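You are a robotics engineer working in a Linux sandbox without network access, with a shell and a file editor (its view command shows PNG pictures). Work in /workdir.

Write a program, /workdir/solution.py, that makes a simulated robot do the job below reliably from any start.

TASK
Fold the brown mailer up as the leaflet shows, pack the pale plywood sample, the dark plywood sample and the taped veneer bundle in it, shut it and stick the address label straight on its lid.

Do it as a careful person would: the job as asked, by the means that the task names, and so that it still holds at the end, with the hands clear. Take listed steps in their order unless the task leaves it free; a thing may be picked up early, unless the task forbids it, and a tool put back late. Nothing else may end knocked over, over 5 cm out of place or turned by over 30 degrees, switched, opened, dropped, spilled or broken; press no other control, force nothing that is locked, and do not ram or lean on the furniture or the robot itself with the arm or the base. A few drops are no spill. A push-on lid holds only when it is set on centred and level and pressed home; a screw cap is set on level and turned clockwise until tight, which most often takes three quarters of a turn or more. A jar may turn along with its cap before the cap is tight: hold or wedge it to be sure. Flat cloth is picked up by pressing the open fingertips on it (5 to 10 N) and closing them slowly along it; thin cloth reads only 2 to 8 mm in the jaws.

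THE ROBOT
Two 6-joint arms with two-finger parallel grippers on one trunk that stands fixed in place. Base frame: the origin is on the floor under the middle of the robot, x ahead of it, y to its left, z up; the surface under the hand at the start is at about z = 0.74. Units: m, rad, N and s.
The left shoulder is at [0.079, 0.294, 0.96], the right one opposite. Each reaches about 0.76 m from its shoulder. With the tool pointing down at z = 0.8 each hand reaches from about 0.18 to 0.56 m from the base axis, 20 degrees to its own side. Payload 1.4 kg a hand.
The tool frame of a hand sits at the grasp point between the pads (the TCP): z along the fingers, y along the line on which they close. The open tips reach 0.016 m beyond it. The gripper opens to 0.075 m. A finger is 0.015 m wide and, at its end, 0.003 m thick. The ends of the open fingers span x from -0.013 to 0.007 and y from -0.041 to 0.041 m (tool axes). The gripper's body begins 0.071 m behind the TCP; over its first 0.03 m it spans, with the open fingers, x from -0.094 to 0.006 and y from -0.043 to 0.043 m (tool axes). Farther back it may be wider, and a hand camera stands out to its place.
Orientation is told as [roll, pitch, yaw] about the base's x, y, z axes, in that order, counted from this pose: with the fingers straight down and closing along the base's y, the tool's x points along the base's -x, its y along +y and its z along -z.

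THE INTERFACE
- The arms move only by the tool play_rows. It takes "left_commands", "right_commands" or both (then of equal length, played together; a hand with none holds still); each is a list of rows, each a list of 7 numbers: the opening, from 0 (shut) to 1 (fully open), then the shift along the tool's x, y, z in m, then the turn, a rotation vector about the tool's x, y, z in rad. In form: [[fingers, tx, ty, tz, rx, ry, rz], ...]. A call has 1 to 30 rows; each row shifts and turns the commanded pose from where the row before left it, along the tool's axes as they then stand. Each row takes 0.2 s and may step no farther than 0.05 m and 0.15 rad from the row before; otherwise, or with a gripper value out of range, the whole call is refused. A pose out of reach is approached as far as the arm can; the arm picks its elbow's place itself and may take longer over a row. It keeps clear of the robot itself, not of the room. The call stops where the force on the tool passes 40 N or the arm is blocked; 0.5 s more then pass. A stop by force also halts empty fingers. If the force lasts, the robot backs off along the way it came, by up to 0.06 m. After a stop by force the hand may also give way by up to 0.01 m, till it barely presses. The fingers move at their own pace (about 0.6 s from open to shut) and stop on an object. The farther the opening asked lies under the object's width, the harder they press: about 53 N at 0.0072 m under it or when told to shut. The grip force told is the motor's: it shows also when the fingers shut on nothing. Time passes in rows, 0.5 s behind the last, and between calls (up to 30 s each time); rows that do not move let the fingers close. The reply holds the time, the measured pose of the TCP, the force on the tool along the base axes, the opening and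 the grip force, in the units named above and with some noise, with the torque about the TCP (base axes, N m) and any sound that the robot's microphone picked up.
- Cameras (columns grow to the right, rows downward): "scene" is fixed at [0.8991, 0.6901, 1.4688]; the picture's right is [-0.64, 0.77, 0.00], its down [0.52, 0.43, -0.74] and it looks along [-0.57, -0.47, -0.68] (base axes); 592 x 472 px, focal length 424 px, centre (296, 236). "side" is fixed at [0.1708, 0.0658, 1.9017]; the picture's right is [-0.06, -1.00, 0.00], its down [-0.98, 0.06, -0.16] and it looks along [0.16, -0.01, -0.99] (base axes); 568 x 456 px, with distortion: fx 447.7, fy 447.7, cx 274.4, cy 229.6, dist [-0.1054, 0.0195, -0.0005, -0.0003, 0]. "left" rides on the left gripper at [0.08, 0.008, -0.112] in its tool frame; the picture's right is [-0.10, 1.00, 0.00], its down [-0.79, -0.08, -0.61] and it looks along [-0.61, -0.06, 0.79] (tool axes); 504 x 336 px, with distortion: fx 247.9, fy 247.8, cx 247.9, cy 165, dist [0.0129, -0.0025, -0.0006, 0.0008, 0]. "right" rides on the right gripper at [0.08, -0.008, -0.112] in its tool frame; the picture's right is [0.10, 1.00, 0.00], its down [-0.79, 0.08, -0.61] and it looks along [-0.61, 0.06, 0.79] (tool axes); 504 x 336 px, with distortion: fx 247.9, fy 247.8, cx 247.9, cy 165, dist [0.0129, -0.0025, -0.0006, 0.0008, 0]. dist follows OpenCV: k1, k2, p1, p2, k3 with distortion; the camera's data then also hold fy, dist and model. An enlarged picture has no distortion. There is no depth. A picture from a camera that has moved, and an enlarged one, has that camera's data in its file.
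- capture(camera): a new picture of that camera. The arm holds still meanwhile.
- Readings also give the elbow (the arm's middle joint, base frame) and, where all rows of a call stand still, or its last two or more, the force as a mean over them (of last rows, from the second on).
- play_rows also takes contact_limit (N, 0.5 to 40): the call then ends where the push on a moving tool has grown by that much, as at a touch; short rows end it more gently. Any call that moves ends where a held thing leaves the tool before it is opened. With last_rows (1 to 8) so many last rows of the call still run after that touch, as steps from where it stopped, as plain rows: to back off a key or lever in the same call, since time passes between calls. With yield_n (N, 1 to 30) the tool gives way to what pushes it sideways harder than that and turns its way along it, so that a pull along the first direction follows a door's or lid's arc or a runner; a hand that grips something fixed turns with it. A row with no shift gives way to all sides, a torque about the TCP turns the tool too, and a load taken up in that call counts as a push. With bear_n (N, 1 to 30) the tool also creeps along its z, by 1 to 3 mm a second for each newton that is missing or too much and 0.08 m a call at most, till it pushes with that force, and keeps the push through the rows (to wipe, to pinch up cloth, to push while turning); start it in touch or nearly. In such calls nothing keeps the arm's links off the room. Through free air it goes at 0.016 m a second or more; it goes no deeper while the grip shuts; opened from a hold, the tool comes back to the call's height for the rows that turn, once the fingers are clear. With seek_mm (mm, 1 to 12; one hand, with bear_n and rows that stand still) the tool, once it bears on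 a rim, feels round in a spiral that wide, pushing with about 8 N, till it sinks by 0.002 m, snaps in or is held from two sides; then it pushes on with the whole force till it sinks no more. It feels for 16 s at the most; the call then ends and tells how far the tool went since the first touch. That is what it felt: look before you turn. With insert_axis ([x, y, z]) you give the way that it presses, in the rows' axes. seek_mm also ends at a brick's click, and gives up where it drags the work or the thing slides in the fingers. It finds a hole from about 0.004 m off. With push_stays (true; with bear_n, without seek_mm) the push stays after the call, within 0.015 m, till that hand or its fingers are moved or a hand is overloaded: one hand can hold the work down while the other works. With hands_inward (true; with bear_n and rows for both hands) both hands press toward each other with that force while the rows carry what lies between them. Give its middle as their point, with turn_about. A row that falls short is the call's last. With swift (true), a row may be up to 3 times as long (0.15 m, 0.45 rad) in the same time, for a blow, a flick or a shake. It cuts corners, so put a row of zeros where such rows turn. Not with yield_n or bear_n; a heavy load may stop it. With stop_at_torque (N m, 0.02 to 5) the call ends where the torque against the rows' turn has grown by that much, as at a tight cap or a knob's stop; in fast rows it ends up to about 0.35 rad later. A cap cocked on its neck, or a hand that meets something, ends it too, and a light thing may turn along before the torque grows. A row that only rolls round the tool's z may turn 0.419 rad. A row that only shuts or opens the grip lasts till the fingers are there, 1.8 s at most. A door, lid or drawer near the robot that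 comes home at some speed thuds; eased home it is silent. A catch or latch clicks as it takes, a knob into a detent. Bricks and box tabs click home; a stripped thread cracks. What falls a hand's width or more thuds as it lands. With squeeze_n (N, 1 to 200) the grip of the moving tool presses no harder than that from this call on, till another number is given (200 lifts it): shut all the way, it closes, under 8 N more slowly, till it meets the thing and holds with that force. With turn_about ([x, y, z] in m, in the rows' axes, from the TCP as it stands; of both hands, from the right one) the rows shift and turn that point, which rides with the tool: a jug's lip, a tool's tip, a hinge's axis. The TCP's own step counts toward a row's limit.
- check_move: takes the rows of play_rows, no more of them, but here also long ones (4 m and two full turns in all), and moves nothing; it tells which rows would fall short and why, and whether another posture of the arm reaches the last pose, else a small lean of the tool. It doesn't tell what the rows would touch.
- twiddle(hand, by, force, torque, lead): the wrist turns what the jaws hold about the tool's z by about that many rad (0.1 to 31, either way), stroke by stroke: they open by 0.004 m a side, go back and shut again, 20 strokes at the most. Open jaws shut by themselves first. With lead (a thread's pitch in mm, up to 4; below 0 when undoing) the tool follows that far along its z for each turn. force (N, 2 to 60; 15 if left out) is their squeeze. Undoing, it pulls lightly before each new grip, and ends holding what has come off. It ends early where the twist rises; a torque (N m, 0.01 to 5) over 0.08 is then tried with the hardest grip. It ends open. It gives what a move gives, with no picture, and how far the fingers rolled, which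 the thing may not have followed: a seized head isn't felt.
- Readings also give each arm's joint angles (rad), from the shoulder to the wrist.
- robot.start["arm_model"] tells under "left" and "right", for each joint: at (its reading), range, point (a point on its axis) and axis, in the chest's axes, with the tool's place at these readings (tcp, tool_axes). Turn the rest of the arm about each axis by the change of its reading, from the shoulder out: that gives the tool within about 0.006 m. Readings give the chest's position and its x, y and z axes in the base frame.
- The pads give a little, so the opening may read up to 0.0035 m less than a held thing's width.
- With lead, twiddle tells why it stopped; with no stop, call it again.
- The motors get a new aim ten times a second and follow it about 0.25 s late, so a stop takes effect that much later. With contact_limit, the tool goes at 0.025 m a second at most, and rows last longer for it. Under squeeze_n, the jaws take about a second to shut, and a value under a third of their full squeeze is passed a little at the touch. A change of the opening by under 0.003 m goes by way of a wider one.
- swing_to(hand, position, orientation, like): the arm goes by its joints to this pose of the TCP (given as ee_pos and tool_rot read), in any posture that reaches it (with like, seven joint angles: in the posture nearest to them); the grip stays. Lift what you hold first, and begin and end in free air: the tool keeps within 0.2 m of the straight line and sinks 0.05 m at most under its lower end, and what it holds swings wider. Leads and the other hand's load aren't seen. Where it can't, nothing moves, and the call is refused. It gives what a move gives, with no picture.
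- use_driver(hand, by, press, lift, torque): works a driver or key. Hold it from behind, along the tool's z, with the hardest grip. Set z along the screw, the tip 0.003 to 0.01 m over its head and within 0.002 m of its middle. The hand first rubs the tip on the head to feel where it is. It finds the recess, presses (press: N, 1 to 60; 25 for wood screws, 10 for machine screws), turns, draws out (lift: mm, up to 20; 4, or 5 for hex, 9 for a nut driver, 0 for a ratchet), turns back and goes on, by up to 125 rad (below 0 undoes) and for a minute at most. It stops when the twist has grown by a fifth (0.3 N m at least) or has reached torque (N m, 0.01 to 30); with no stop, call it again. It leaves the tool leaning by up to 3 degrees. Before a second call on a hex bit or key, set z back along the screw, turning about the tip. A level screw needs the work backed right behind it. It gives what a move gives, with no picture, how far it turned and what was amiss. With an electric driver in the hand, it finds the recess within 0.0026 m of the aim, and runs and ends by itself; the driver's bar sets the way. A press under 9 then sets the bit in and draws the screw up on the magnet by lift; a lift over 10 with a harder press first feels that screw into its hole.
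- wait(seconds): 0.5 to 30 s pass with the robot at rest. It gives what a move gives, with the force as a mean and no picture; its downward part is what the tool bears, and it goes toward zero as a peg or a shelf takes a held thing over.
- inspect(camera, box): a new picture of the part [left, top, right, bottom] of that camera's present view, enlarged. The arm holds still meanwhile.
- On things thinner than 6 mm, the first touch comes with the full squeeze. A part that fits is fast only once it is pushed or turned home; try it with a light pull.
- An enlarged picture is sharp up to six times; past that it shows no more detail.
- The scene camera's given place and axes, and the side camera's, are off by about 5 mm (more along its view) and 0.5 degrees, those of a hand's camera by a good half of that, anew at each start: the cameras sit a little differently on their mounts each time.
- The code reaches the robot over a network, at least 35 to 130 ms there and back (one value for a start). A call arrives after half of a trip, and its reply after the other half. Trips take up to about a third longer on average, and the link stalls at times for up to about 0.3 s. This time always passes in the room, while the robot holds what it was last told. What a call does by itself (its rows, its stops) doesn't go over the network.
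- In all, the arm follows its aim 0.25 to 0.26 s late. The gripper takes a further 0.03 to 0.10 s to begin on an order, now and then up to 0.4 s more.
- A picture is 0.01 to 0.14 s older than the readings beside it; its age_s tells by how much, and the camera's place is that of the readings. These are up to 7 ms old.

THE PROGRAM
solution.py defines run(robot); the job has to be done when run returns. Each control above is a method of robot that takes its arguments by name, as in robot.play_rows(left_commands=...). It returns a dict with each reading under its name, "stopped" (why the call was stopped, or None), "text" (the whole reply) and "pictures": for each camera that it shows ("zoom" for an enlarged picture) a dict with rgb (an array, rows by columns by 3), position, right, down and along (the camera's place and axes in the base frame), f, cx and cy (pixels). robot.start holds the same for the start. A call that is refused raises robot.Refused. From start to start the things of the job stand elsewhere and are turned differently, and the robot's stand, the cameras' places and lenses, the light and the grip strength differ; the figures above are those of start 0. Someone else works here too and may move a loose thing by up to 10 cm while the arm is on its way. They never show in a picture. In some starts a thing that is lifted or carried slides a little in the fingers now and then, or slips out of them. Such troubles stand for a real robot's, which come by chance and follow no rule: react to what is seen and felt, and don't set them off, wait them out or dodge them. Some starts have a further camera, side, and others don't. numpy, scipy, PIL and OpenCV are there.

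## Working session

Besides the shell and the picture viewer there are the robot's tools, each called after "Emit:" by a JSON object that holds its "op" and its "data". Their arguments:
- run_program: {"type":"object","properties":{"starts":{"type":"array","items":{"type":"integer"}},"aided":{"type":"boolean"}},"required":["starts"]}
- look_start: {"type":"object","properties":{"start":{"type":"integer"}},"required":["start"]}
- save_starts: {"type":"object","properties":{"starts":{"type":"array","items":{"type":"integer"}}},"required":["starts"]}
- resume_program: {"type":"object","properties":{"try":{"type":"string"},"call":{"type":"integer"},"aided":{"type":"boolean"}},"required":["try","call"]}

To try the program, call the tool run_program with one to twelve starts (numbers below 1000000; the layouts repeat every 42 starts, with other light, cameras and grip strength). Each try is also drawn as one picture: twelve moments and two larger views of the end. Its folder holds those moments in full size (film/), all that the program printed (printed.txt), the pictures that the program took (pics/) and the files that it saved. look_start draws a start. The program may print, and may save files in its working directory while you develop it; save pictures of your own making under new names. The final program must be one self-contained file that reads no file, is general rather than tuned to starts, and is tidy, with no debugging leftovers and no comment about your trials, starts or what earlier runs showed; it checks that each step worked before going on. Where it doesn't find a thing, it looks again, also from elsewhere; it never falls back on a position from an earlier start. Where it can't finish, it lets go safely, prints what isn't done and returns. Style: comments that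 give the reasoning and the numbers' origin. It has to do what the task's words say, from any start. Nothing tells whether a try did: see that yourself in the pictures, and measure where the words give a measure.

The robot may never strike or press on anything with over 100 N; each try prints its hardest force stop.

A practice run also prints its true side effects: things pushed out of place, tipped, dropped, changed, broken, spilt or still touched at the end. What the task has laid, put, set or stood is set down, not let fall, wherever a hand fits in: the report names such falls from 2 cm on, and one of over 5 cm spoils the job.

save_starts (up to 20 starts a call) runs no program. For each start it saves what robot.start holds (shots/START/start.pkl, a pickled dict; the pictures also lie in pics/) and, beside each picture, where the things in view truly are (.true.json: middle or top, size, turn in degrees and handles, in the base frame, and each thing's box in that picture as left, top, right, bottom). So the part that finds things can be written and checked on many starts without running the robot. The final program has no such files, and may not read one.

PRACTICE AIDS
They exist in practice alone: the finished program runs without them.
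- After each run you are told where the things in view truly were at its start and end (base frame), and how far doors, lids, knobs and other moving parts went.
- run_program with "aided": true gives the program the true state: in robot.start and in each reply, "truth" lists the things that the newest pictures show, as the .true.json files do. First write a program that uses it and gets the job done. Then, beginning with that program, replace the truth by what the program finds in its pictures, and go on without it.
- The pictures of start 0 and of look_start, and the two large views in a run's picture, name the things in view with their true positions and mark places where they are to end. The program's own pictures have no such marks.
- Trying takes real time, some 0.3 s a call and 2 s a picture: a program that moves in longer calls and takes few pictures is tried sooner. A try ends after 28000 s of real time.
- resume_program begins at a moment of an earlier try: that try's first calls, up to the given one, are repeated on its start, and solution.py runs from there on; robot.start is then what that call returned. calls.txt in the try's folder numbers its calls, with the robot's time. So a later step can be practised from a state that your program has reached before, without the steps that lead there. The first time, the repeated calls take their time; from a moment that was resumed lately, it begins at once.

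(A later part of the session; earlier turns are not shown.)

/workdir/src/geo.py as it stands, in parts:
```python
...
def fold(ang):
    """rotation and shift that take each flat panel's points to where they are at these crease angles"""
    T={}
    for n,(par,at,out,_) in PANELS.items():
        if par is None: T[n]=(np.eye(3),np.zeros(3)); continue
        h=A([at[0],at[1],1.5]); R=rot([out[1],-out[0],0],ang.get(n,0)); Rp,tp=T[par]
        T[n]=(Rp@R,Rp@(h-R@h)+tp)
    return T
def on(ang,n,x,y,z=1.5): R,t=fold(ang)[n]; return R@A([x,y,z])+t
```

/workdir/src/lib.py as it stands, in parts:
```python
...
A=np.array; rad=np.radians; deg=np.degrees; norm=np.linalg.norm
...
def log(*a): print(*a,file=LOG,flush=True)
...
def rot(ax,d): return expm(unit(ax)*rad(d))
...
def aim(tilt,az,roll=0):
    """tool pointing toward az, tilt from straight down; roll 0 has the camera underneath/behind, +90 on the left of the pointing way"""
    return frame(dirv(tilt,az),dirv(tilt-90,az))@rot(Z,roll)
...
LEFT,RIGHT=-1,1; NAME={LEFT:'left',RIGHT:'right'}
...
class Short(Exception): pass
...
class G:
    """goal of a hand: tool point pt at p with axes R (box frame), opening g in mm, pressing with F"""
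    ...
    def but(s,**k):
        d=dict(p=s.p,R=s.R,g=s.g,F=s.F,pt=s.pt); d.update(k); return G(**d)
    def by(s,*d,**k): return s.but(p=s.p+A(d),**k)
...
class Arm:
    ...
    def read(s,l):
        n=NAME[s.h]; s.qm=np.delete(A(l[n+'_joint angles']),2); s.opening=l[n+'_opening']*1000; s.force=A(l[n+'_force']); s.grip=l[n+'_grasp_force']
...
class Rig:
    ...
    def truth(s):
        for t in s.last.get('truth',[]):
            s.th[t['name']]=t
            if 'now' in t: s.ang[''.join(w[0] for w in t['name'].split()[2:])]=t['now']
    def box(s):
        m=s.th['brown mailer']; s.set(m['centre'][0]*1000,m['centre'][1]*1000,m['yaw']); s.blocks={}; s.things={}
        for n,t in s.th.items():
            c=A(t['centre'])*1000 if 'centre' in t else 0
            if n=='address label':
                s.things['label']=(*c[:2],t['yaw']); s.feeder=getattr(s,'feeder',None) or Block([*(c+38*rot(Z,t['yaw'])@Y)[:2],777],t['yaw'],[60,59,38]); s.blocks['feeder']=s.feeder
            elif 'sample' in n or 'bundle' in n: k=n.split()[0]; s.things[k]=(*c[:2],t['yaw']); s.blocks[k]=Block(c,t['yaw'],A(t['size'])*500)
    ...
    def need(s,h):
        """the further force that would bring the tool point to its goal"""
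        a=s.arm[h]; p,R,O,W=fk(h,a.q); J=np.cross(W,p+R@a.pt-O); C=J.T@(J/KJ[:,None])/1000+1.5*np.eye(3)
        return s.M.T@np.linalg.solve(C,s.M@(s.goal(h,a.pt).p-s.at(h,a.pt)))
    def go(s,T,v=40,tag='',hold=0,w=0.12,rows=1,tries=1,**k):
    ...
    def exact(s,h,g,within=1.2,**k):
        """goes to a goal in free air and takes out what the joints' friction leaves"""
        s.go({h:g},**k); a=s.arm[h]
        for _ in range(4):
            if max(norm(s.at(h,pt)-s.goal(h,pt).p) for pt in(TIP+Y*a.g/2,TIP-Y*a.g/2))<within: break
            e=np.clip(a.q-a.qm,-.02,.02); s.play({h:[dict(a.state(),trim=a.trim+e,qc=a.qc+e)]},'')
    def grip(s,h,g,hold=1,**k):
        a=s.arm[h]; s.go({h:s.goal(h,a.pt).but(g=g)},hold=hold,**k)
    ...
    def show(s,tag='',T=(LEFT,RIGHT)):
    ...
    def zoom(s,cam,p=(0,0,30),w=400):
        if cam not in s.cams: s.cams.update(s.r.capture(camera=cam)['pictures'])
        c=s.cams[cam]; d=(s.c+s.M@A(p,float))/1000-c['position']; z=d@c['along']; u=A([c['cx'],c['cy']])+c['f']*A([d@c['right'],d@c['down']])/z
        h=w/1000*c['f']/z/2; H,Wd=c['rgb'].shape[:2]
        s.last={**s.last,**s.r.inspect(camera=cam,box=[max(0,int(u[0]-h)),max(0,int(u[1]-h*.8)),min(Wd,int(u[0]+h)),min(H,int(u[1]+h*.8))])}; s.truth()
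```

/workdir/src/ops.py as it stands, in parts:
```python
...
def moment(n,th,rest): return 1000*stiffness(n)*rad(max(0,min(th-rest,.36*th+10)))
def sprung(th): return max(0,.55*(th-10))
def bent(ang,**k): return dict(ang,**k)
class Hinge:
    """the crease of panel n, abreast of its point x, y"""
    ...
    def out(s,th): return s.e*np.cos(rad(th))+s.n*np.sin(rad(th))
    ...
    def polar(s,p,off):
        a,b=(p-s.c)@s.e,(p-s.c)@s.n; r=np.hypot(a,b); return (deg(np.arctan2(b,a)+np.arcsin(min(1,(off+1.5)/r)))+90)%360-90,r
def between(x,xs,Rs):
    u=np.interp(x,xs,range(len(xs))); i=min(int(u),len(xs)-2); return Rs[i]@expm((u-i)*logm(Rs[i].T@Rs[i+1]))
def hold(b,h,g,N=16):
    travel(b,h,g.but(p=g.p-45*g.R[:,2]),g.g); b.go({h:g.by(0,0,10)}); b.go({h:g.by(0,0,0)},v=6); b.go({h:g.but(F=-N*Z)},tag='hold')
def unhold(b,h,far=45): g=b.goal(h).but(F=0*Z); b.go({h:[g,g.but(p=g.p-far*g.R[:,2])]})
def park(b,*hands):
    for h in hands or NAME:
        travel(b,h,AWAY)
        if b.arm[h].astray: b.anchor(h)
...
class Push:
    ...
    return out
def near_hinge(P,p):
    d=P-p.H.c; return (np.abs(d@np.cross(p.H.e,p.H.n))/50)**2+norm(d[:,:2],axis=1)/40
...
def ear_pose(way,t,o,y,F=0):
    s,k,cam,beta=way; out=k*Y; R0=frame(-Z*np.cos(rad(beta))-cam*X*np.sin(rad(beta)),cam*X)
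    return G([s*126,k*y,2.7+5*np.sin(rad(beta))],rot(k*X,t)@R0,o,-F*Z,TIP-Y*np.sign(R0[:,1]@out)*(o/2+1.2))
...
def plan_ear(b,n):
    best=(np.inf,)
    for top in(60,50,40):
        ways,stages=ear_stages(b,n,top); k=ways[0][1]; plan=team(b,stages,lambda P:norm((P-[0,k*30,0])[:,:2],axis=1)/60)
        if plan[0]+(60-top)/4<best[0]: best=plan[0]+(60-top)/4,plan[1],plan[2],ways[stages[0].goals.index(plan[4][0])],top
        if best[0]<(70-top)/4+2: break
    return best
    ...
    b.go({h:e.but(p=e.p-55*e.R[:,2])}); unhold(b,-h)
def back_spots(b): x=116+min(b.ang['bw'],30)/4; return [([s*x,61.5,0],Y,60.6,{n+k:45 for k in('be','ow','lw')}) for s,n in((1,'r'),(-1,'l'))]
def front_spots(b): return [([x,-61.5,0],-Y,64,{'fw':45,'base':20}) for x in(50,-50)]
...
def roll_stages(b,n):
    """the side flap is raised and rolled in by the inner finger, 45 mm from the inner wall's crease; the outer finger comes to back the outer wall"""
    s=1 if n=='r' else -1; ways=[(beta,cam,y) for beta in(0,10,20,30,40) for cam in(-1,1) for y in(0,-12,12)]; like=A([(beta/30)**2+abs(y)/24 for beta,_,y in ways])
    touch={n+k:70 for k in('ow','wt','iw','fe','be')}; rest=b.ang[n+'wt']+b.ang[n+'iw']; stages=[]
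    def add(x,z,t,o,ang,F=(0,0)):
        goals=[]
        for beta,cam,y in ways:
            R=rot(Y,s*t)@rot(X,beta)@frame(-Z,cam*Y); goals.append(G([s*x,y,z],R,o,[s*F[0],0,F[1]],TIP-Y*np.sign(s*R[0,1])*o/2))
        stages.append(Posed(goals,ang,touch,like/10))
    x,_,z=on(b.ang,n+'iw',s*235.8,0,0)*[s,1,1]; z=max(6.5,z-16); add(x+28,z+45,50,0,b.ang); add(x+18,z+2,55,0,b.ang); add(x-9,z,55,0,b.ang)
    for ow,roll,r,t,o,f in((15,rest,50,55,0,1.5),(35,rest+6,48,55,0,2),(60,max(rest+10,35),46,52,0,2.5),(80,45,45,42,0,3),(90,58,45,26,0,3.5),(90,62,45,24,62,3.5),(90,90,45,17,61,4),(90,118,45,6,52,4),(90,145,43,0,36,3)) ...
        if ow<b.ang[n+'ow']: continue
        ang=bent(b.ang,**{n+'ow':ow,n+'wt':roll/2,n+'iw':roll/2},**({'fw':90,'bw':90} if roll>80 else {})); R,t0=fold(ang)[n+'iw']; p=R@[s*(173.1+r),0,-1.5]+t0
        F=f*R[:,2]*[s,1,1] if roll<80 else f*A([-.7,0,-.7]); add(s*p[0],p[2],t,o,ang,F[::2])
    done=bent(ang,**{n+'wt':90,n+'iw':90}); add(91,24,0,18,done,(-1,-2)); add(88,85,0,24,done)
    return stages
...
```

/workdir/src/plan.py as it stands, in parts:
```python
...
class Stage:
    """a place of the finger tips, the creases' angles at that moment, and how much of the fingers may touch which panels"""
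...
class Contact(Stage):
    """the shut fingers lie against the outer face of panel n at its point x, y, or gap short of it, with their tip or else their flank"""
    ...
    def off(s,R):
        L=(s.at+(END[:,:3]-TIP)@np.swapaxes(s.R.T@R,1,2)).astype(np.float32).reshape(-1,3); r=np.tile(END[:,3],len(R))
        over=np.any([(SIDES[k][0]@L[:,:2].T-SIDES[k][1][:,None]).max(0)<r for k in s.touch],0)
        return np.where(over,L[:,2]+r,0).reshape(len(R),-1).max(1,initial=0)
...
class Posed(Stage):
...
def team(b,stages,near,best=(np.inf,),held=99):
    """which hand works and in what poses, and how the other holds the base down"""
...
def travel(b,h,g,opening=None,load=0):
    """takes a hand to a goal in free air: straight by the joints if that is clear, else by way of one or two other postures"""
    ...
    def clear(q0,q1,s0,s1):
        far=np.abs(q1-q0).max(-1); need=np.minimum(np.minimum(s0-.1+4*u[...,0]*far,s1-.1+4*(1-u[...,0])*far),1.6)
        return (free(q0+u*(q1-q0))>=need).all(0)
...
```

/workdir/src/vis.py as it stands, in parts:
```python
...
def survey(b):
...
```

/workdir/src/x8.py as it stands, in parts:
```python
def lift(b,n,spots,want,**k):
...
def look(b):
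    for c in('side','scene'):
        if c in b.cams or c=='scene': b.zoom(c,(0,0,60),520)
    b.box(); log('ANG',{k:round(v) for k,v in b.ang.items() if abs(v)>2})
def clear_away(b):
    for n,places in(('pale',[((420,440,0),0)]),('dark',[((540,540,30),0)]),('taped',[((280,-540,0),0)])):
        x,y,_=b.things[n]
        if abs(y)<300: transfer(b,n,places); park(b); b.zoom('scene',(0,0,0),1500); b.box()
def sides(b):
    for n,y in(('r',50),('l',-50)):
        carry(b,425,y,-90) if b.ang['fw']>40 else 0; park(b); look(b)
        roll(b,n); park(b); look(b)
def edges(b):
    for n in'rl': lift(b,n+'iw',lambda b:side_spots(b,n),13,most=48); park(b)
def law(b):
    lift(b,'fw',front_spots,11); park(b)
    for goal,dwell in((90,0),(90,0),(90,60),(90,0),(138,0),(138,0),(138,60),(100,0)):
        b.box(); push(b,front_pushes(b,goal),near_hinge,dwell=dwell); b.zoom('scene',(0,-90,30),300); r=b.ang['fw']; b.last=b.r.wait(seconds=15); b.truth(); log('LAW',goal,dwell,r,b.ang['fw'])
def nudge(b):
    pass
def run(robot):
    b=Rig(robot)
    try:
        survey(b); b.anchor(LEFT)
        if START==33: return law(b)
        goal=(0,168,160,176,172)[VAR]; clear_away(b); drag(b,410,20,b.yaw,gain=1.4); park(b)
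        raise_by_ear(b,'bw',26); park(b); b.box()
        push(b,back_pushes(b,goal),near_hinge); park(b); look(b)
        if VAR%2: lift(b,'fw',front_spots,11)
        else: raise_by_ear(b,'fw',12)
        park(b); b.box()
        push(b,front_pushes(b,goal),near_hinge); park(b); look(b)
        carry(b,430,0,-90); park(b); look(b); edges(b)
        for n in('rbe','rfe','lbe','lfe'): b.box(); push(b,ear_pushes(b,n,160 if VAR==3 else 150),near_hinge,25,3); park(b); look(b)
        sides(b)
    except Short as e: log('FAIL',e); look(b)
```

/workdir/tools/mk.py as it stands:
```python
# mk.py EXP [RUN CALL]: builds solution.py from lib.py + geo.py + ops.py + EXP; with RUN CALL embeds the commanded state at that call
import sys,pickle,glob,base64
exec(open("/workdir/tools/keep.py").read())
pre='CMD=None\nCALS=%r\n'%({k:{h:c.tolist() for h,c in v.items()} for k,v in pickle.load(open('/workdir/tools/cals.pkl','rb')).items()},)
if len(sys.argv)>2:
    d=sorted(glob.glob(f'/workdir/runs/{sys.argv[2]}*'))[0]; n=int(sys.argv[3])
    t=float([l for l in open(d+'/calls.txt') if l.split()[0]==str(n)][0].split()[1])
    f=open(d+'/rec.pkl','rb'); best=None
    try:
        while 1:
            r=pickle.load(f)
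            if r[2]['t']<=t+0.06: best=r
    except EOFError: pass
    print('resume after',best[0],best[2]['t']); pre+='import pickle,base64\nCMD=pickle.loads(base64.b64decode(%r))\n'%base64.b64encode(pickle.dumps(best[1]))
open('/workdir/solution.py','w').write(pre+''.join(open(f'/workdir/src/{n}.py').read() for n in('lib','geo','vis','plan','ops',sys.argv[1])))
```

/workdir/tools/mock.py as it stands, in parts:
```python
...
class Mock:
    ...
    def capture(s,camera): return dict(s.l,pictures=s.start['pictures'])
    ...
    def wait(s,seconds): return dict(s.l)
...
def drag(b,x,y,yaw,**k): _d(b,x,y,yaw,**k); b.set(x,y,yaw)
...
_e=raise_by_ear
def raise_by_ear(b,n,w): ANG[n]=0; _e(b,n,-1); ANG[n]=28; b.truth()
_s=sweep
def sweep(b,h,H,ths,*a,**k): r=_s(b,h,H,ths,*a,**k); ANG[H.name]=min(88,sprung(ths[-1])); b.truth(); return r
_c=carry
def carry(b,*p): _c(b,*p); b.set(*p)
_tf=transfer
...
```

```bash
cd /workdir
python3 - <<'E'
p='/workdir/src/ops.py'; s=open(p).read()
a=s.index('def sweep('); e=s.index('def near_hinge')
s=s[:a]+'''def sweep(b,h,p,Rs,offs,rest,step,most):
    """carries the finger round the crease. The arm is soft, so it leans on with most of the crease's force, and adds what its lag shows to be missing"""
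    H=p.H; aimed=None; th=p.ths[0]; extra=0; along=lambda a,v:np.interp(a,p.ths,v)
    for i in range(24):
        th,r=H.polar(b.at(h),along(th+step/2,offs))
        if th>p.ths[-1]-2: break
        if aimed is not None:
            lag=aimed-th
            if extra>=most and lag>.8*asked: break
            extra=np.clip(extra+.02*most*(lag-1)*r/50,-.3*most,most)
        aimed=min(th+step,p.ths[-1]+2); asked=aimed-th; mid=(th+2*aimed)/3; want=along(aimed,p.radii)
        F=(.75*moment(H.name,aimed,rest)/want+extra)*(H.out(mid+90)-H.out(mid)*np.tan(rad(12*np.clip((r-want)/5+1,0,1.6))))
        b.go({h:G(H.at(aimed,r+np.clip(want-r,-5,3),along(aimed,offs))+along(aimed,p.shifts)*p.axis,between(aimed,p.ths,Rs),0,F)},v=8,tag=f'{H.name}{th:.0f}r{r:.0f}x{extra:.0f}')
    return th
class Push:
    """a fold by one finger tip: the way in, the sweep from first to goal with the tip at the panel's points spot(angle), and the way back out"""
    def __init__(s,b,n,spot,first,goal,enter,leave,also=(),along=lambda th:{}):
        s.H=Hinge(b.ang,n,*spot(first)); s.k=len(enter); s.ths=np.linspace(first,goal,int((goal-first)/24)+2); s.axis=np.cross(s.H.e,s.H.n)
        hinges=[Hinge(b.ang,n,*spot(th)) for th in s.ths]; s.radii=[e.r for e in hinges]; s.shifts=[(e.c-s.H.c)@s.axis for e in hinges]
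        s.after=bent(b.ang,**{n:max(sprung(goal)+8,b.ang[n]) if goal>b.ang[n]+25 else b.ang[n]}); back=np.linspace(goal,s.after[n],4)[1:]
        at=lambda th,gap,where:Contact(n,*where,bent(b.ang,**{n:th},**along(th)),gap,also,most=np.interp(th,[60,110],[30,13]) if also else 13)
        s.stages=enter+[at(th,0,spot(th)) for th in s.ths]+[at(th,gap,spot(goal)) for th,gap in zip(back,(1,2,10))]+leave(s.after)
def plan_push(b,pushes,near):
    best=(np.inf,)
    for p in pushes: best=team(b,p.stages,lambda P:near(P,p),best)
    if len(best)==1: return None
    return *best,[p for p in pushes if p.stages is best[3]][0]
def pause(b,seconds):
    while seconds>0: b.last={**b.last,**b.r.wait(seconds=min(30,seconds))}; seconds-=30
    b.truth()
def push(b,pushes,near,step=11,most=7,dwell=0,more=0):
    plan=plan_push(b,pushes,near)
    if not plan: raise Short('no plan')
    cost,h,g,stages,goals,p=plan; n=p.H.name; rest=b.ang[n]; j=p.k+len(p.ths); log('plan',n,round(cost,1),NAME[h],p.H.x,'hold',g.p,g.R[:,2].round(1),g.g)
    travel(b,h,goals[0],0); hold(b,-h,g)
    for s,e in zip(stages[1:p.k+1],goals[1:]):
        if e.p[2]<9 and not isinstance(s,Contact): b.exact(h,e,1.5,v=15,tag='in')
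        else: b.go({h:e.but(F=.6*s.n*moment(n,s.ang[n],rest)/norm(e.p-p.H.c)) if isinstance(s,Contact) else e},v=10 if isinstance(s,Contact) else 20,tag='in')
    sweep(b,h,p,[e.R for e in goals[p.k:j]],[s.off(e.R[None])[0] for s,e in zip(stages[p.k:j],goals[p.k:])],rest,step,most)
    if more:
        e=b.goal(h).but(p=b.at(h)); N=norm(e.F); b.go({h:e.but(F=-(N+2)*Z+.2*e.F*[1,1,0])},tag='down'); unhold(b,-h,110); park(b,-h); b.show('alone')
        for k in range(2,more+1,2): b.go({h:e.but(p=b.at(h),F=-(N+2+k)*Z)},tag='more')
    b.zoom('scene',p.H.c,400); pause(b,dwell); b.show('top'); F=b.goal(h).F
    b.go({h:[e.but(F=u*norm(F)*s.n) for e,s,u in zip(goals[j:j+3],stages[j:],(.35,.12,0))]},v=9,tag='out'); b.go({h:goals[j+3:]},v=25)
    if not more: unhold(b,-h)
def front_pushes(b,goal=140):
    r=b.ang['fw']; a=bent(b.ang,fw=max(r,14)); out=[]
    for x in(45,-45):
        enter=[Stage([x,-142,60],b.ang),Stage([x,-138,8],b.ang),Stage([x,-119,6.5+max(0,r-20)*.6],a,{'fw':12})] if r<40 else [Stage([x,-135,80],b.ang),Contact('fw',x,-108,b.ang,14)]
        out.append(Push(b,'fw',lambda th:(x,np.interp(th,[32,70,100,140],[-114,-108,-108,-114])),max(r+8,32) if r<40 else r,goal,enter,lambda e:[Stage([x,-105,100],e)]))
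    return out
def back_pushes(b,goal=140,x=80,give=.5):
    r=b.ang['bw']; out=[]
    for s,n in((1,'r'),(-1,'l')):
        lid=('l',n+'lw',n+'be'); P=lambda ang,x,y,z:on(ang,'bw',s*x,y,z); soft={k:60 for k in('bw',*lid)}; a=bent(b.ang,bw=max(r,44))
        enter=[Stage(P(b.ang,200,160,30),b.ang),Stage(P(b.ang,165,150,-14),b.ang),Stage(P(b.ang,125,140,-22),b.ang,soft),Stage(P(a,98,126,-24),a,soft)]
        out.append(Push(b,'bw',lambda th:(s*x,116),max(r,58),goal,enter,lambda e:[Stage(P(e,130,136,-22),e,soft),Stage(P(e,190,140,-20),e)],lid,lambda th:{'l':min(b.ang['l'],-give*max(0,th-110))}))
    return out
def ear_pushes(b,n,goal=150):
    """the finger slides down the ear as it folds it, which draws the wall in; a level finger would push the wall back out"""
    s=1 if n[0]=='r' else -1; k=1 if n[1]=='b' else -1; r=b.ang[n]; out=[]
    for y in(94,104):
        H=Hinge(b.ang,n,s*150,k*y); clear=lambda e:Stage(H.at(e[n],H.r+12,28)+45*Z,e)
        out.append(Push(b,n,lambda th:(s*150,k*np.interp(th,[70,goal],[y,76])),r,goal,[clear(b.ang),Contact(n,s*150,k*y,b.ang,16)],lambda e:[clear(e)]))
    return out
'''+s[e:]
a=s.index('def raise_by_ear'); e=s.index('def back_spots')
s=s[:a]+'''def raise_by_ear(b,n,dwell=20):
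    plan=plan_ear(b,n)
    if len(plan)==1: raise Short('no ear')
    cost,h,g,way,top=plan; log('ear',n,round(cost,1),NAME[h],way,top,'hold',g.p,g.R[:,2].round(1),g.g); a=b.arm[h]; P=lambda *e:ear_pose(way,*e); rest=b.ang[n]
    travel(b,h,P(0,70,58).by(0,0,45+rest*.6),70); hold(b,-h,g)
    for i in range(10):
        t=(-2.4,-3.4,-1.4)[i%3] if rest<5 else rest-4; up=rot(way[1]*X,rest)@Z
        b.go({h:P(t,69,58).by(*12*up)}); b.exact(h,P(t,69,57).by(0,0,4),v=5); b.go({h:P(t,69,57,6)},rows=2)
        b.go({h:P(t,60,58,8)},rows=2,squeeze_n=10); b.go({h:P(t,62,58,8).but(g=52)},tag='shut'); t+=7
        b.go({h:P(t,a.opening,121-a.opening,8).but(g=50)},w=.035,tag='tilt'); b.go({h:P(t,55,64.6,5).but(g=43)},rows=3,hold=1,squeeze_n=35,tag='clamp')
        for goal in np.linspace(t,top,5)[1:]:
            if a.opening<49: break
            b.go({h:P(goal,55,64.6-goal/20,5).but(g=43).by(0,0,goal/40)},w=.05,tag='tilt'); t=goal
        held=a.opening>49
        if held: pause(b,dwell); t=.55*t-3; b.go({h:P(t,55,63,2).but(g=43).by(0,0,1.5)},w=.07,tag='back')
        e=P(t,62,63).by(0,0,1.5); b.go({h:e},squeeze_n=200,tag='open'); b.go({h:e.but(p=e.p-20*e.R[:,2])},v=8,tag='off'); log('EAR',i,held,b.ang[n])
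        if held: break
    b.go({h:e.but(p=e.p-55*e.R[:,2])}); unhold(b,-h)
'''+s[e:]
a=s.index("    for ow,roll,r,t,o,f in(("); e=s.index('def carry')
s=s[:a]+'''    for ow,wt,iw,r,t,o,f in((15,4,30,50,55,0,1.5),(35,8,36,48,55,36,2),(60,8,38,46,56,64,2.5),(80,9,42,45,56,64,3),(88,10,46,45,54,0,3),(90,13,62,45,40,0,4),(90,14,90,45,22,0,5),(90,45,90,45,8,0,5),(90,70,90,45,0,0,3)):
        if ow<b.ang[n+'ow']: continue
        ang=bent(b.ang,**{n+'ow':ow,n+'wt':wt,n+'iw':iw},**({'fw':90,'bw':90} if iw>80 else {})); R,t0=fold(ang)[n+'iw']; p=R@[s*(173.1+r),0,-1.5]+t0
        F=f*R[:,2]*[s,1,1] if ow<85 else f*A([np.interp(wt+iw,[56,75],[-.5,0]),0,-.9]); add(s*p[0],p[2],t,(106-s*p[0])/np.cos(rad(t)) if ow>85 else o,ang,F[::2])
    done=bent(ang,**{n+'wt':90,n+'iw':90}); add(91,24,0,18,done,(0,-2)); add(88,85,0,24,done)
    return stages
def roll(b,n):
    stages=roll_stages(b,n); s=1 if n=='r' else -1; plan=team(b,stages,lambda P:norm((P-[-10*s,0,0])[:,:2]*[1,2],axis=1)/40+np.where(s*P[:,0]>15,np.inf,0))
    if len(plan)==1: raise Short('no plan')
    cost,h,g,_,goals=plan; log('plan roll',n,round(cost,1),NAME[h],goals[-1].p,goals[-1].R[:,2],goals[-1].R[:,0],'hold',g.p,g.R[:,2].round(1),g.g)
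    travel(b,h,goals[0],0); hold(b,-h,g); b.go({h:goals[1]},v=15); b.go({h:goals[2]},v=6,tag='under',squeeze_n=25); dF=0*Z
    for i,e in enumerate(goals[3:-1]):
        for k in range(1+2*(e.p[2]<70 and e.g>0)):
            b.go({h:e.but(F=e.F+dF)},v=8,w=.07,tag=f'roll{i}'); need=b.need(h); dF=dF+.6*need; dF*=min(1,8/norm(dF))
            if norm(need)<1.2: break
        if e.p[2]<70 and e.g>0: b.r.capture(camera=NAME[-h])
    b.grip(h,0,hold=3); b.show('shut'); b.r.capture(camera=NAME[-h]); b.go({h:e.but(F=0*Z)}); b.go({h:goals[-1]},v=20,squeeze_n=200,tag='up'); unhold(b,-h); b.show('done')
'''+s[e:]
open(p,'w').write(s)
p='/workdir/src/x8.py'; s=open(p).read()
s=s[:s.index('def law')]+'''def law(b):
    lift(b,'fw',front_spots,11); park(b)
    def fwd(goal,dwell,**k): b.box(); push(b,front_pushes(b,goal),near_hinge,dwell=dwell,**k); top=b.shown['fw']; b.zoom('scene',(0,-90,30),300); log('LAW',goal,dwell,b.ang['fw'])
    for dwell in((8,30,150) if VAR==0 else(100,)): fwd(140,dwell,more=4*(VAR>0))
    park(b); b.box(); hold(b,RIGHT,G([30,30,4.5],aim(10,180),56)); R=aim(10,0,0); r0=b.ang['fw']; P=lambda a:G(on(bent(b.ang,fw=a),'fw',-40,-112,4.5),aim(0,60,0))
    travel(b,LEFT,P(r0+20).by(0,0,50),0); b.go({LEFT:P(r0+20)})
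    for d in(6,14,24,34):
        b.go({LEFT:P(r0-d)},v=5); lo=b.ang['fw']; b.go({LEFT:P(r0+14)},v=5); log('LAW back',lo,b.ang['fw'])
    b.go({LEFT:P(r0+20).by(0,0,50)}); unhold(b,RIGHT); park(b); pause(b,30); log('LAW wait',b.ang['fw'])
    for goal in(r0-4,r0+4,r0+14,r0+30): fwd(goal,0,step=7)
def run(robot):
    b=Rig(robot)
    try:
        survey(b)
        if VAR in(0,5): return law(b)
        clear_away(b); drag(b,425,20,b.yaw,gain=1.4); park(b)
        for _ in range(3):
            b.box()
            if b.ang['bw']<22: raise_by_ear(b,'bw'); park(b); look(b)
        push(b,back_pushes(b,140),near_hinge,dwell=120,more=4*(VAR%2)); park(b); look(b)
        lift(b,'fw',front_spots,11); park(b); b.box()
        push(b,front_pushes(b,140),near_hinge,dwell=90,more=4*(VAR%2)); park(b); look(b)
        carry(b,430,0,-90); park(b); look(b); edges(b)
        for n in('rbe','rfe','lbe','lfe'): b.box(); push(b,ear_pushes(b,n,145),near_hinge,22,3,dwell=15); park(b); look(b)
        sides(b)
    except Short as e: log('FAIL',e); look(b)
'''
open(p,'w').write(s)
E
sed -i "s/^def raise_by_ear(b,n,w): ANG\[n\]=0; _e(b,n,-1)/def raise_by_ear(b,n): ANG[n]=0; _e(b,n)/; s/^def sweep(b,h,H,ths,\*a,\*\*k).*/def sweep(b,h,p,*a,**k): r=_s(b,h,p,*a,**k); ANG[p.H.name]=min(88,sprung(p.ths[-1])+12); b.truth(); return r/" tools/mock.py
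export OMP_NUM_THREADS=1; python3 tools/mk.py x8; (python3 tools/mock.py 75 2>&1 | tail -22 | cut -c1-120) & (python3 tools/mock.py 33 2>&1 | tail -12| cut -c1-120); wait
```

```text
transfer pale 0.0 left [-215.7  -96.7    4. ] [ 0.  0. -1.] [-404.5 -185.3    4. ]
drag 0.0 -1 [0.  0.  4.5] [ 0.  0. -1.]
drag 29.8 L[-18 -43 4] d[0 0 0] F[0 0 0] o72 
ear bw 1.2 right (1, 1, 1, 26) 60 hold [-44.  -22.    4.5] [ 0.  0. -1.] 56
plan bw 12.5 right 80 hold [ 66.  -44.    4.5] [ 0.   0.6 -0.8] 0
pinch fw 4.9 right top 36 beta 26 [ 50.  -57.    4.9] [ 0.9  0.  -0.4]
plan fw 19.5 right 45 hold [-22.   22.    4.5] [ 0.   0.2 -1. ] 0
carry 0.0 -1 [ 30.  -66.2  42.7] [ 0.   0.1 -1. ]
carry 242.7 L[68 -39 43] d[0 0 0] F[0 0 0] 
pinch riw 0.2 right top 48 beta 26 [168.6   0.    4.9] [ 0.  -0.9 -0.4]
pinch liw 0.2 left top 48 beta 26 [-168.6    0.     4.9] [ 0.  -0.9 -0.4]
plan rbe 8.1 right 150 hold [-66.  -22.    4.5] [-0.1  0.2 -1. ] 56
plan rfe 5.4 right 150 hold [-66.  -44.    4.5] [ 0.  0. -1.] 56
plan lbe 8.6 left -150 hold [44.   0.   4.5] [-0.5 -0.1 -0.9] 56
plan lfe 6.2 left -150 hold [44.   0.   4.5] [-0.5 -0.1 -0.9] 56
carry 0.0 -1 [ 30.  -66.2  42.7] [ 0.   0.1 -1. ]
carry 426.0 L[-20 -71 42] d[0 0 0] F[0 0 0] 
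plan roll r 8.7 right [ 88. -12.  85.] [ 0.   0.3 -0.9] [ 0.  -0.9 -0.3] hold [-44.    0.    4.5] [ 0.5  0.  -0.9] 56
carry 0.0 -1 [ 30.  -66.2  42.7] [ 0.   0.1 -1. ]
carry 481.6 L[128 -65 43] d[0 0 0] F[0 0 0] 
plan roll l 8.7 left [-88. -12.  85.] [ 0.   0.3 -0.9] [ 0.  -0.9 -0.3] hold [44.   0.   4.5] [-0.5  0.  -0.9] 56

time 195.49999999999986 cpu 25
pinch fw 1.6 right top 60 beta 32 [ 50.  -57.    5.3] [ 0.8  0.  -0.5]
plan fw 5.8 left -45 hold [ 0.  22.   4.5] [-0.3 -0.3 -0.9] 56
plan fw 4.7 left -45 hold [ 0.  22.   4.5] [-0.3 -0.3 -0.9] 56
plan fw 4.7 left -45 hold [ 0.  22.   4.5] [-0.3 -0.3 -0.9] 56
plan fw 3.1 left 45 hold [66.  44.   4.5] [-0.2 -0.2 -1. ] 56
plan fw 3.3 left 45 hold [66.  44.   4.5] [-0.2 -0.2 -1. ] 56
plan fw 3.4 left 45 hold [66.  44.   4.5] [-0.2 -0.2 -1. ] 56
plan fw 3.8 left 45 hold [66.  44.   4.5] [-0.1 -0.2 -1. ] 56
```

Emit:
{"op": "run_program", "data": {"starts": [33,243,75,117], "aided": true}}

```text
start 33: the program ran to its end; ended at 351 s after 113 calls; force stops 0; side effects: sample box is still touched; picture: runs/050_start33/film.png
truly, at the start (base frame, m): brown mailer middle [0.448, -0.004, 0.741], turned -111.0 degrees; pale plywood sample middle [0.435, 0.232, 0.749], turned 64.0 degrees; brown mailer inside top [0.452, -0.005, 0.743], turned -111.0 degrees; dark plywood sample middle [0.637, 0.325, 0.749], turned -10.0 degrees; taped veneer bundle middle [0.499, -0.497, 0.749], turned 51.0 degrees; address label middle [0.698, -0.405, 0.815], turned -107.0 degrees; brown mailer front wall middle [0.361, 0.029, 0.741], turned to 0.0 degrees (shut 90.0, open 0.0); brown mailer left front ear middle [0.407, 0.148, 0.741], turned to -0.0 degrees (shut 90.0, open 0.0); brown mailer left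 outer wall middle [0.495, 0.123, 0.741], turned to 0.0 degrees (shut 90.0, open 0.0); brown mailer right front ear middle [0.317, -0.09, 0.741], turned to -0.0 degrees (shut 90.0, open 0.0); brown mailer left wall top middle [0.508, 0.155, 0.741], turned to 0.0 degrees (shut 90.0, open 0.0); brown mailer left inner wall middle [0.52, 0.188, 0.741], turned to 0.0 degrees (shut 90.0, open 0.0); brown mailer right outer wall middle [0.4, -0.13, 0.741], turned to 0.0 degrees (shut 90.0, open 0.0); brown mailer back wall middle [0.535, -0.036, 0.741], turned to -0.0 degrees (shut 90.0, open 0.0); brown mailer left back ear middle [0.578, 0.083, 0.741], turned to 0.0 degrees (shut 90.0, open 0.0); brown mailer right wall top middle [0.388, -0.163, 0.741], turned to 0.0 degrees (shut 90.0, open 0.0)
truly, at the end (base frame, m): brown mailer middle [0.449, -0.002, 0.741], turned -111.0 degrees; pale plywood sample middle [0.435, 0.232, 0.749], turned 64.0 degrees; brown mailer inside top [0.452, -0.003, 0.743], turned -111.0 degrees; dark plywood sample middle [0.637, 0.325, 0.749], turned -10.0 degrees; taped veneer bundle middle [0.499, -0.497, 0.749], turned 51.0 degrees; address label middle [0.698, -0.405, 0.815], turned -107.0 degrees; brown mailer back wall middle [0.535, -0.036, 0.741], turned to 0.0 degrees (shut 90.0, open 0.0); brown mailer front wall middle [0.389, 0.022, 0.773], turned to 84.5 degrees (shut 90.0, open 0.0); brown mailer right outer wall middle [0.399, -0.128, 0.742], turned to 0.0 degrees (shut 90.0, open 0.0); brown mailer right back ear middle [0.487, -0.154, 0.742], turned to 0.0 degrees (shut 90.0, open 0.0); brown mailer left front ear middle [0.435, 0.14, 0.772], turned to -0.7 degrees (shut 90.0, open 0.0); brown mailer right front ear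 middle [0.342, -0.097, 0.772], turned to -0.7 degrees (shut 90.0, open 0.0); brown mailer right wall top middle [0.386, -0.16, 0.742], turned to -0.0 degrees (shut 90.0, open 0.0); brown mailer lid middle [0.62, -0.069, 0.742], turned to -0.0 degrees (shut 90.0, open 0.0); brown mailer left outer wall middle [0.498, 0.124, 0.742], turned to 0.0 degrees (shut 90.0, open 0.0); brown mailer left back ear middle [0.581, 0.083, 0.742], turned to 0.0 degrees (shut 90.0, open 0.0)
truly, parts that move: brown mailer front wall turns from 90 (shut) to 0 (open) degrees: 0 at the start, 0 to 141.7 on the way, 84.5 at the end; brown mailer left front ear turns from 90 (shut) to 0 (open) degrees: -0 at the start, -14.3 to -0 on the way, -0.7 at the end; brown mailer left outer wall turns from 90 (shut) to 0 (open) degrees: 0 at the start, 0 to 0.1 on the way, 0 at the end; brown mailer right front ear turns from 90 (shut) to 0 (open) degrees: -0 at the start, -14.3 to -0 on the way, -0.7 at the end; brown mailer left wall top turns from 90 (shut) to 0 (open) degrees: 0 at the start, 0 to 0 on the way, -0 at the end; brown mailer left inner wall turns from 90 (shut) to 0 (open) degrees: 0 at the start, 0 to 0 on the way, -0 at the end; brown mailer right outer wall turns from 90 (shut) to 0 (open) degrees: 0 at the start, 0 to 0.1 on the way, 0 at the end; brown mailer back wall turns from 90 (shut) to 0 (open) degrees: -0 at the start, -0.1 to -0 on the way, 0 at the end

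start 243: the program ran to its end; ended at 229 s after 97 calls; force stops 0; side effects: sample box is still touched; picture: runs/050_start243/film.png
truly, at the start (base frame, m): brown mailer middle [0.448, -0.004, 0.741], turned -111.0 degrees; pale plywood sample middle [0.435, 0.232, 0.749], turned 64.0 degrees; brown mailer inside top [0.452, -0.005, 0.743], turned -111.0 degrees; dark plywood sample middle [0.637, 0.325, 0.749], turned -10.0 degrees; taped veneer bundle middle [0.499, -0.497, 0.749], turned 51.0 degrees; address label middle [0.698, -0.405, 0.815], turned -107.0 degrees; brown mailer front wall middle [0.361, 0.029, 0.741], turned to 0.0 degrees (shut 90.0, open 0.0); brown mailer right front ear middle [0.317, -0.09, 0.741], turned to -0.0 degrees (shut 90.0, open 0.0); brown mailer left front ear middle [0.407, 0.148, 0.741], turned to -0.0 degrees (shut 90.0, open 0.0); brown mailer right outer wall middle [0.4, -0.13, 0.741], turned to 0.0 degrees (shut 90.0, open 0.0); brown mailer left outer wall middle [0.495, 0.123, 0.741], turned to 0.0 degrees (shut 90.0, open 0.0); brown mailer right wall top middle [0.388, -0.163, 0.741], turned to 0.0 degrees (shut 90.0, open 0.0); brown mailer left wall top middle [0.508, 0.155, 0.741], turned to 0.0 degrees (shut 90.0, open 0.0); brown mailer right inner wall middle [0.376, -0.195, 0.741], turned to 0.0 degrees (shut 90.0, open 0.0); brown mailer left inner wall middle [0.52, 0.188, 0.741], turned to 0.0 degrees (shut 90.0, open 0.0); brown mailer back wall middle [0.535, -0.036, 0.741], turned to -0.0 degrees (shut 90.0, open 0.0)
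truly, at the end (base frame, m): brown mailer middle [0.48, -0.014, 0.741], turned -117.0 degrees; pale plywood sample middle [0.435, 0.232, 0.749], turned 64.0 degrees; brown mailer inside top [0.483, -0.016, 0.743], turned -117.0 degrees; dark plywood sample middle [0.637, 0.325, 0.749], turned -10.0 degrees; taped veneer bundle middle [0.499, -0.497, 0.749], turned 51.0 degrees; address label middle [0.698, -0.405, 0.815], turned -107.0 degrees; brown mailer back wall middle [0.563, -0.056, 0.741], turned to 0.0 degrees (shut 90.0, open 0.0); brown mailer front wall middle [0.42, 0.016, 0.772], turned to 79.5 degrees (shut 90.0, open 0.0); brown mailer right outer wall middle [0.419, -0.135, 0.742], turned to 0.1 degrees (shut 90.0, open 0.0); brown mailer right back ear middle [0.505, -0.169, 0.742], turned to 0.1 degrees (shut 90.0, open 0.0); brown mailer left front ear middle [0.477, 0.13, 0.771], turned to -1.1 degrees (shut 90.0, open 0.0); brown mailer right front ear middle [0.362, -0.098, 0.771], turned to -1.1 degrees (shut 90.0, open 0.0); brown mailer right wall top middle [0.404, -0.166, 0.742], turned to -0.1 degrees (shut 90.0, open 0.0); brown mailer lid middle [0.645, -0.097, 0.742], turned to 0.0 degrees (shut 90.0, open 0.0); brown mailer left outer wall middle [0.54, 0.106, 0.742], turned to 0.1 degrees (shut 90.0, open 0.0); brown mailer left back ear middle [0.619, 0.058, 0.742], turned to 0.0 degrees (shut 90.0, open 0.0)
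truly, parts that move: brown mailer front wall turns from 90 (shut) to 0 (open) degrees: 0 at the start, 0 to 139.4 on the way, 79.5 at the end; brown mailer right front ear turns from 90 (shut) to 0 (open) degrees: -0 at the start, -8.6 to -0 on the way, -1.1 at the end; brown mailer left front ear turns from 90 (shut) to 0 (open) degrees: -0 at the start, -8.6 to -0 on the way, -1.1 at the end; brown mailer right outer wall turns from 90 (shut) to 0 (open) degrees: 0 at the start, 0 to 0.7 on the way, 0.1 at the end; brown mailer left outer wall turns from 90 (shut) to 0 (open) degrees: 0 at the start, 0 to 0.2 on the way, 0.1 at the end; brown mailer right wall top turns from 90 (shut) to 0 (open) degrees: 0 at the start, -0.1 to 0 on the way, -0.1 at the end; brown mailer left wall top turns from 90 (shut) to 0 (open) degrees: 0 at the start, 0 to 0 on the way, 0 at the end; brown mailer right inner wall turns from 90 (shut) to 0 (open) degrees: 0 at the start, -0.1 to 0 on the way, -0.1 at the end

start 75: the program ran to its end; ended at 939 s after 423 calls; force stops 1, the hardest at 40 N; side effects: none; picture: runs/050_start75/film.png
truly, at the start (base frame, m): brown mailer middle [0.448, -0.004, 0.741], turned -111.0 degrees; pale plywood sample middle [0.435, 0.232, 0.749], turned 64.0 degrees; brown mailer inside top [0.452, -0.005, 0.743], turned -111.0 degrees; dark plywood sample middle [0.637, 0.325, 0.749], turned -10.0 degrees; taped veneer bundle middle [0.499, -0.497, 0.749], turned 51.0 degrees; address label middle [0.698, -0.405, 0.815], turned -107.0 degrees; brown mailer left front ear middle [0.407, 0.148, 0.741], turned to -0.0 degrees (shut 90.0, open 0.0); brown mailer front wall middle [0.361, 0.029, 0.741], turned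 to 0.0 degrees (shut 90.0, open 0.0); brown mailer left outer wall middle [0.495, 0.123, 0.741], turned to 0.0 degrees (shut 90.0, open 0.0); brown mailer left wall top middle [0.508, 0.155, 0.741], turned to 0.0 degrees (shut 90.0, open 0.0); brown mailer left inner wall middle [0.52, 0.188, 0.741], turned to 0.0 degrees (shut 90.0, open 0.0); brown mailer right front ear middle [0.317, -0.09, 0.741], turned to -0.0 degrees (shut 90.0, open 0.0); brown mailer left back ear middle [0.578, 0.083, 0.741], turned to 0.0 degrees (shut 90.0, open 0.0); brown mailer right outer wall middle [0.4, -0.13, 0.741], turned to 0.0 degrees (shut 90.0, open 0.0); brown mailer back wall middle [0.535, -0.036, 0.741], turned to -0.0 degrees (shut 90.0, open 0.0); brown mailer right wall top middle [0.388, -0.163, 0.741], turned to 0.0 degrees (shut 90.0, open 0.0)
truly, at the end (base frame, m): brown mailer middle [0.43, -0.049, 0.741], turned -90.0 degrees; pale plywood sample middle [0.407, 0.436, 0.749], turned -180.0 degrees; brown mailer inside top [0.434, -0.049, 0.743], turned -90.0 degrees; dark plywood sample middle [0.637, 0.325, 0.749], turned -10.0 degrees; taped veneer bundle middle [0.499, -0.497, 0.749], turned 51.0 degrees; address label middle [0.698, -0.405, 0.815], turned -107.0 degrees; brown mailer right inner wall middle [0.43, -0.184, 0.823], turned to 63.9 degrees (shut 90.0, open 0.0); brown mailer right wall top middle [0.43, -0.195, 0.792], turned to 1.4 degrees (shut 90.0, open 0.0); brown mailer right lid wing middle [0.529, -0.164, 0.86], turned to 0.9 degrees (shut 90.0, open 0.0); brown mailer right front ear middle [0.386, -0.148, 0.779], turned to 91.1 degrees (shut 90.0, open 0.0); brown mailer right outer wall middle [0.43, -0.173, 0.766], turned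 to 49.4 degrees (shut 90.0, open 0.0); brown mailer left inner wall middle [0.43, 0.085, 0.822], turned to 66.7 degrees (shut 90.0, open 0.0); brown mailer right back ear middle [0.475, -0.149, 0.779], turned to 88.6 degrees (shut 90.0, open 0.0); brown mailer left wall top middle [0.43, 0.097, 0.793], turned to 1.5 degrees (shut 90.0, open 0.0); brown mailer tuck flap middle [0.556, -0.048, 0.942], turned to -0.0 degrees (shut 90.0, open 0.0); brown mailer left lid wing middle [0.529, 0.067, 0.86], turned to 0.0 degrees (shut 90.0, open 0.0)
truly, parts that move: brown mailer left front ear turns from 90 (shut) to 0 (open) degrees: -0 at the start, -6.7 to 156.6 on the way, 92.6 at the end; brown mailer front wall turns from 90 (shut) to 0 (open) degrees: 0 at the start, -0.1 to 138.2 on the way, 72.3 at the end; brown mailer left outer wall turns from 90 (shut) to 0 (open) degrees: 0 at the start, -0.2 to 95.4 on the way, 77.2 at the end; brown mailer left wall top turns from 90 (shut) to 0 (open) degrees: 0 at the start, -1.6 to 14.6 on the way, 1.5 at the end; brown mailer left inner wall turns from 90 (shut) to 0 (open) degrees: 0 at the start, 0 to 112.6 on the way, 66.7 at the end; brown mailer right front ear turns from 90 (shut) to 0 (open) degrees: -0 at the start, -6.7 to 160.1 on the way, 91.1 at the end; brown mailer left back ear turns from 90 (shut) to 0 (open) degrees: 0 at the start, 0 to 155.2 on the way, 92.5 at the end; brown mailer right outer wall turns from 90 (shut) to 0 (open) degrees: 0 at the start, -0.2 to 94.8 on the way, 49.4 at the end

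start 117: the program ran to its end; ended at 900 s after 391 calls; force stops 0; side effects: none; picture: runs/050_start117/film.png
truly, at the start (base frame, m): brown mailer middle [0.448, -0.004, 0.741], turned -111.0 degrees; pale plywood sample middle [0.435, 0.232, 0.749], turned 64.0 degrees; brown mailer inside top [0.452, -0.005, 0.743], turned -111.0 degrees; dark plywood sample middle [0.637, 0.325, 0.749], turned -10.0 degrees; taped veneer bundle middle [0.499, -0.497, 0.749], turned 51.0 degrees; address label middle [0.698, -0.405, 0.815], turned -107.0 degrees; brown mailer right inner wall middle [0.376, -0.195, 0.741], turned to 0.0 degrees (shut 90.0, open 0.0); brown mailer front wall middle [0.361, 0.029, 0.741], turned to 0.0 degrees (shut 90.0, open 0.0); brown mailer right wall top middle [0.388, -0.163, 0.741], turned to 0.0 degrees (shut 90.0, open 0.0); brown mailer left front ear middle [0.407, 0.148, 0.741], turned to -0.0 degrees (shut 90.0, open 0.0); brown mailer right outer wall middle [0.4, -0.13, 0.741], turned to 0.0 degrees (shut 90.0, open 0.0); brown mailer right front ear middle [0.317, -0.09, 0.741], turned to -0.0 degrees (shut 90.0, open 0.0); brown mailer left outer wall middle [0.495, 0.123, 0.741], turned to 0.0 degrees (shut 90.0, open 0.0); brown mailer right back ear middle [0.489, -0.155, 0.741], turned to 0.0 degrees (shut 90.0, open 0.0); brown mailer left wall top middle [0.508, 0.155, 0.741], turned to 0.0 degrees (shut 90.0, open 0.0); brown mailer left inner wall middle [0.52, 0.188, 0.741], turned to 0.0 degrees (shut 90.0, open 0.0)
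truly, at the end (base frame, m): brown mailer middle [0.425, -0.046, 0.741], turned -89.0 degrees; pale plywood sample middle [0.411, 0.435, 0.749], turned -180.0 degrees; brown mailer inside top [0.429, -0.046, 0.743], turned -89.0 degrees; dark plywood sample middle [0.637, 0.325, 0.749], turned -10.0 degrees; taped veneer bundle middle [0.499, -0.497, 0.749], turned 51.0 degrees; address label middle [0.698, -0.405, 0.815], turned -107.0 degrees; brown mailer right inner wall middle [0.427, -0.177, 0.83], turned to 49.7 degrees (shut 90.0, open 0.0); brown mailer right wall top middle [0.427, -0.185, 0.798], turned to 1.4 degrees (shut 90.0, open 0.0); brown mailer right lid wing middle [0.546, -0.16, 0.851], turned to 0.7 degrees (shut 90.0, open 0.0); brown mailer right front ear middle [0.378, -0.145, 0.78], turned to 94.3 degrees (shut 90.0, open 0.0); brown mailer right outer wall middle [0.427, -0.166, 0.768], turned to 57.8 degrees (shut 90.0, open 0.0); brown mailer left inner wall middle [0.422, 0.139, 0.77], turned to 61.4 degrees (shut 90.0, open 0.0); brown mailer right back ear middle [0.478, -0.139, 0.781], turned to 103.5 degrees (shut 90.0, open 0.0); brown mailer left wall top middle [0.423, 0.124, 0.742], turned to 4.6 degrees (shut 90.0, open 0.0); brown mailer left front ear middle [0.351, 0.08, 0.77], turned to 2.1 degrees (shut 90.0, open 0.0); brown mailer left lid wing middle [0.543, 0.071, 0.851], turned to 0.0 degrees (shut 90.0, open 0.0)
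truly, parts that move: brown mailer right inner wall turns from 90 (shut) to 0 (open) degrees: 0 at the start, -0.2 to 86.1 on the way, 49.7 at the end; brown mailer front wall turns from 90 (shut) to 0 (open) degrees: 0 at the start, -1.1 to 139.7 on the way, 67 at the end; brown mailer right wall top turns from 90 (shut) to 0 (open) degrees: 0 at the start, -1.7 to 13.7 on the way, 1.4 at the end; brown mailer left front ear turns from 90 (shut) to 0 (open) degrees: -0 at the start, -10.2 to 28.4 on the way, 2.1 at the end; brown mailer right outer wall turns from 90 (shut) to 0 (open) degrees: 0 at the start, -0.2 to 103.4 on the way, 57.8 at the end; brown mailer right front ear turns from 90 (shut) to 0 (open) degrees: -0 at the start, -10.2 to 157.5 on the way, 94.3 at the end; brown mailer left outer wall turns from 90 (shut) to 0 (open) degrees: 0 at the start, -0.2 to 2.1 on the way, -0 at the end; brown mailer right back ear turns from 90 (shut) to 0 (open) degrees: 0 at the start, -14.8 to 172 on the way, 103.5 at the end
```

```bash
cd /workdir/runs; for s in 33 243 75 117; do echo == $s; grep -E "^(LAW|top|EAR|ANG|FAIL|anchor|retry|   !!)" 050_start$s/log.txt | sed -E 's/^top ([0-9.]+) .*\] ?(o[0-9]+)?/top \1/' | cut -c1-130 | tr -d "':"; done
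```

```text
== 33
top 93.8 
LAW 140 8 82.1
top 152.60/0 
LAW 140 30 84.5
top 328.20/0 
LAW 140 150 84.5
   !! left hand out of reach, approached as far as the arm can row 9 (row 9 the arm would meet the other arm; short by 0.022 m a
FAIL short
ANG {fw 84}
== 243
top 210.1 
LAW 140 100 79.5
   !! left hand out of reach, approached as far as the arm can row 9 (row 9 the arm would meet the other arm; short by 0.019 m a
FAIL short
ANG {fw 80}
== 75
   !! stopped in row 4 (right hand) the held thing left the tool; the commanded pose is now the measured one
EAR 0 False 0.0
   !! stopped in row 4 (right hand) the held thing left the tool; the commanded pose is now the measured one
EAR 1 False 0.0
EAR 2 False 0.0
EAR 3 True 28.5
ANG {bw 28}
top 300.4
ANG {bw 78}
top 493.1
ANG {fw 76, bw 72}
ANG {fw 74, bw 71}
top 614.9
ANG {fw 74, liw 15, bw 74, riw 15, rbe 89}
top 667.9
ANG {fw 71, liw 15, rfe 96, bw 74, riw 15, rbe 89}
top 721.2 
ANG {fw 71, liw 15, rfe 96, lbe 92, bw 74, riw 16, rbe 89}
top 777.0 
ANG {lfe 94, fw 67, liw 15, rfe 92, lbe 92, bw 74, riw 16, rbe 89}
ANG {lfe 94, fw 66, liw 15, rfe 92, lbe 92, bw 74, riw 16, rbe 89}
ANG {lfe 94, fw 69, liw 15, rfe 91, lbe 78, row 78, bw 72, riw 64, rbe 89}
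ANG {lfe 94, fw 68, liw 15, rfe 91, lbe 78, row 50, bw 70, riw 64, rbe 89}
   !! stopped in row 4 (right hand) the force on the tool passed its limit at 40 N (the readings are from after the stop); the co
ANG {lfe 93, fw 72, low 77, liw 67, rfe 91, lbe 92, row 49, bw 72, riw 64, rbe 89}
== 117
EAR 0 True 26.2
ANG {bw 26}
top 251.12/0 l=-5 rbe=-15
ANG {bw 82}
top 454.4-3/0 lfe=-10 rfe=-10
ANG {fw 83, bw 72}
ANG {fw 81, bw 72}
top 586.5
ANG {riw 16, fw 81, rbe 92, liw 16, bw 72}
top 638.5
ANG {riw 16, fw 77, rfe 94, rbe 92, liw 16, bw 72}
top 689.5-12/40 lfe=28
ANG {riw 16, fw 73, rfe 84, rbe 108, liw 16, bw 49}
top 748.1-28/0 
ANG {riw 16, fw 81, lfe 2, rfe 94, rbe 97, liw 16, bw 53}
ANG {riw 16, fw 80, lfe 2, rfe 94, rbe 97, liw 16, bw 54}
ANG {riw 50, fw 67, lfe 2, row 87, rfe 94, rbe 104, liw 16, bw 63}
ANG {riw 50, fw 67, lfe 2, row 58, rfe 94, rbe 104, liw 16, bw 62}
ANG {riw 50, fw 67, lfe 2, row 58, rfe 94, rbe 104, lwt 5, liw 61, bw 62}
```

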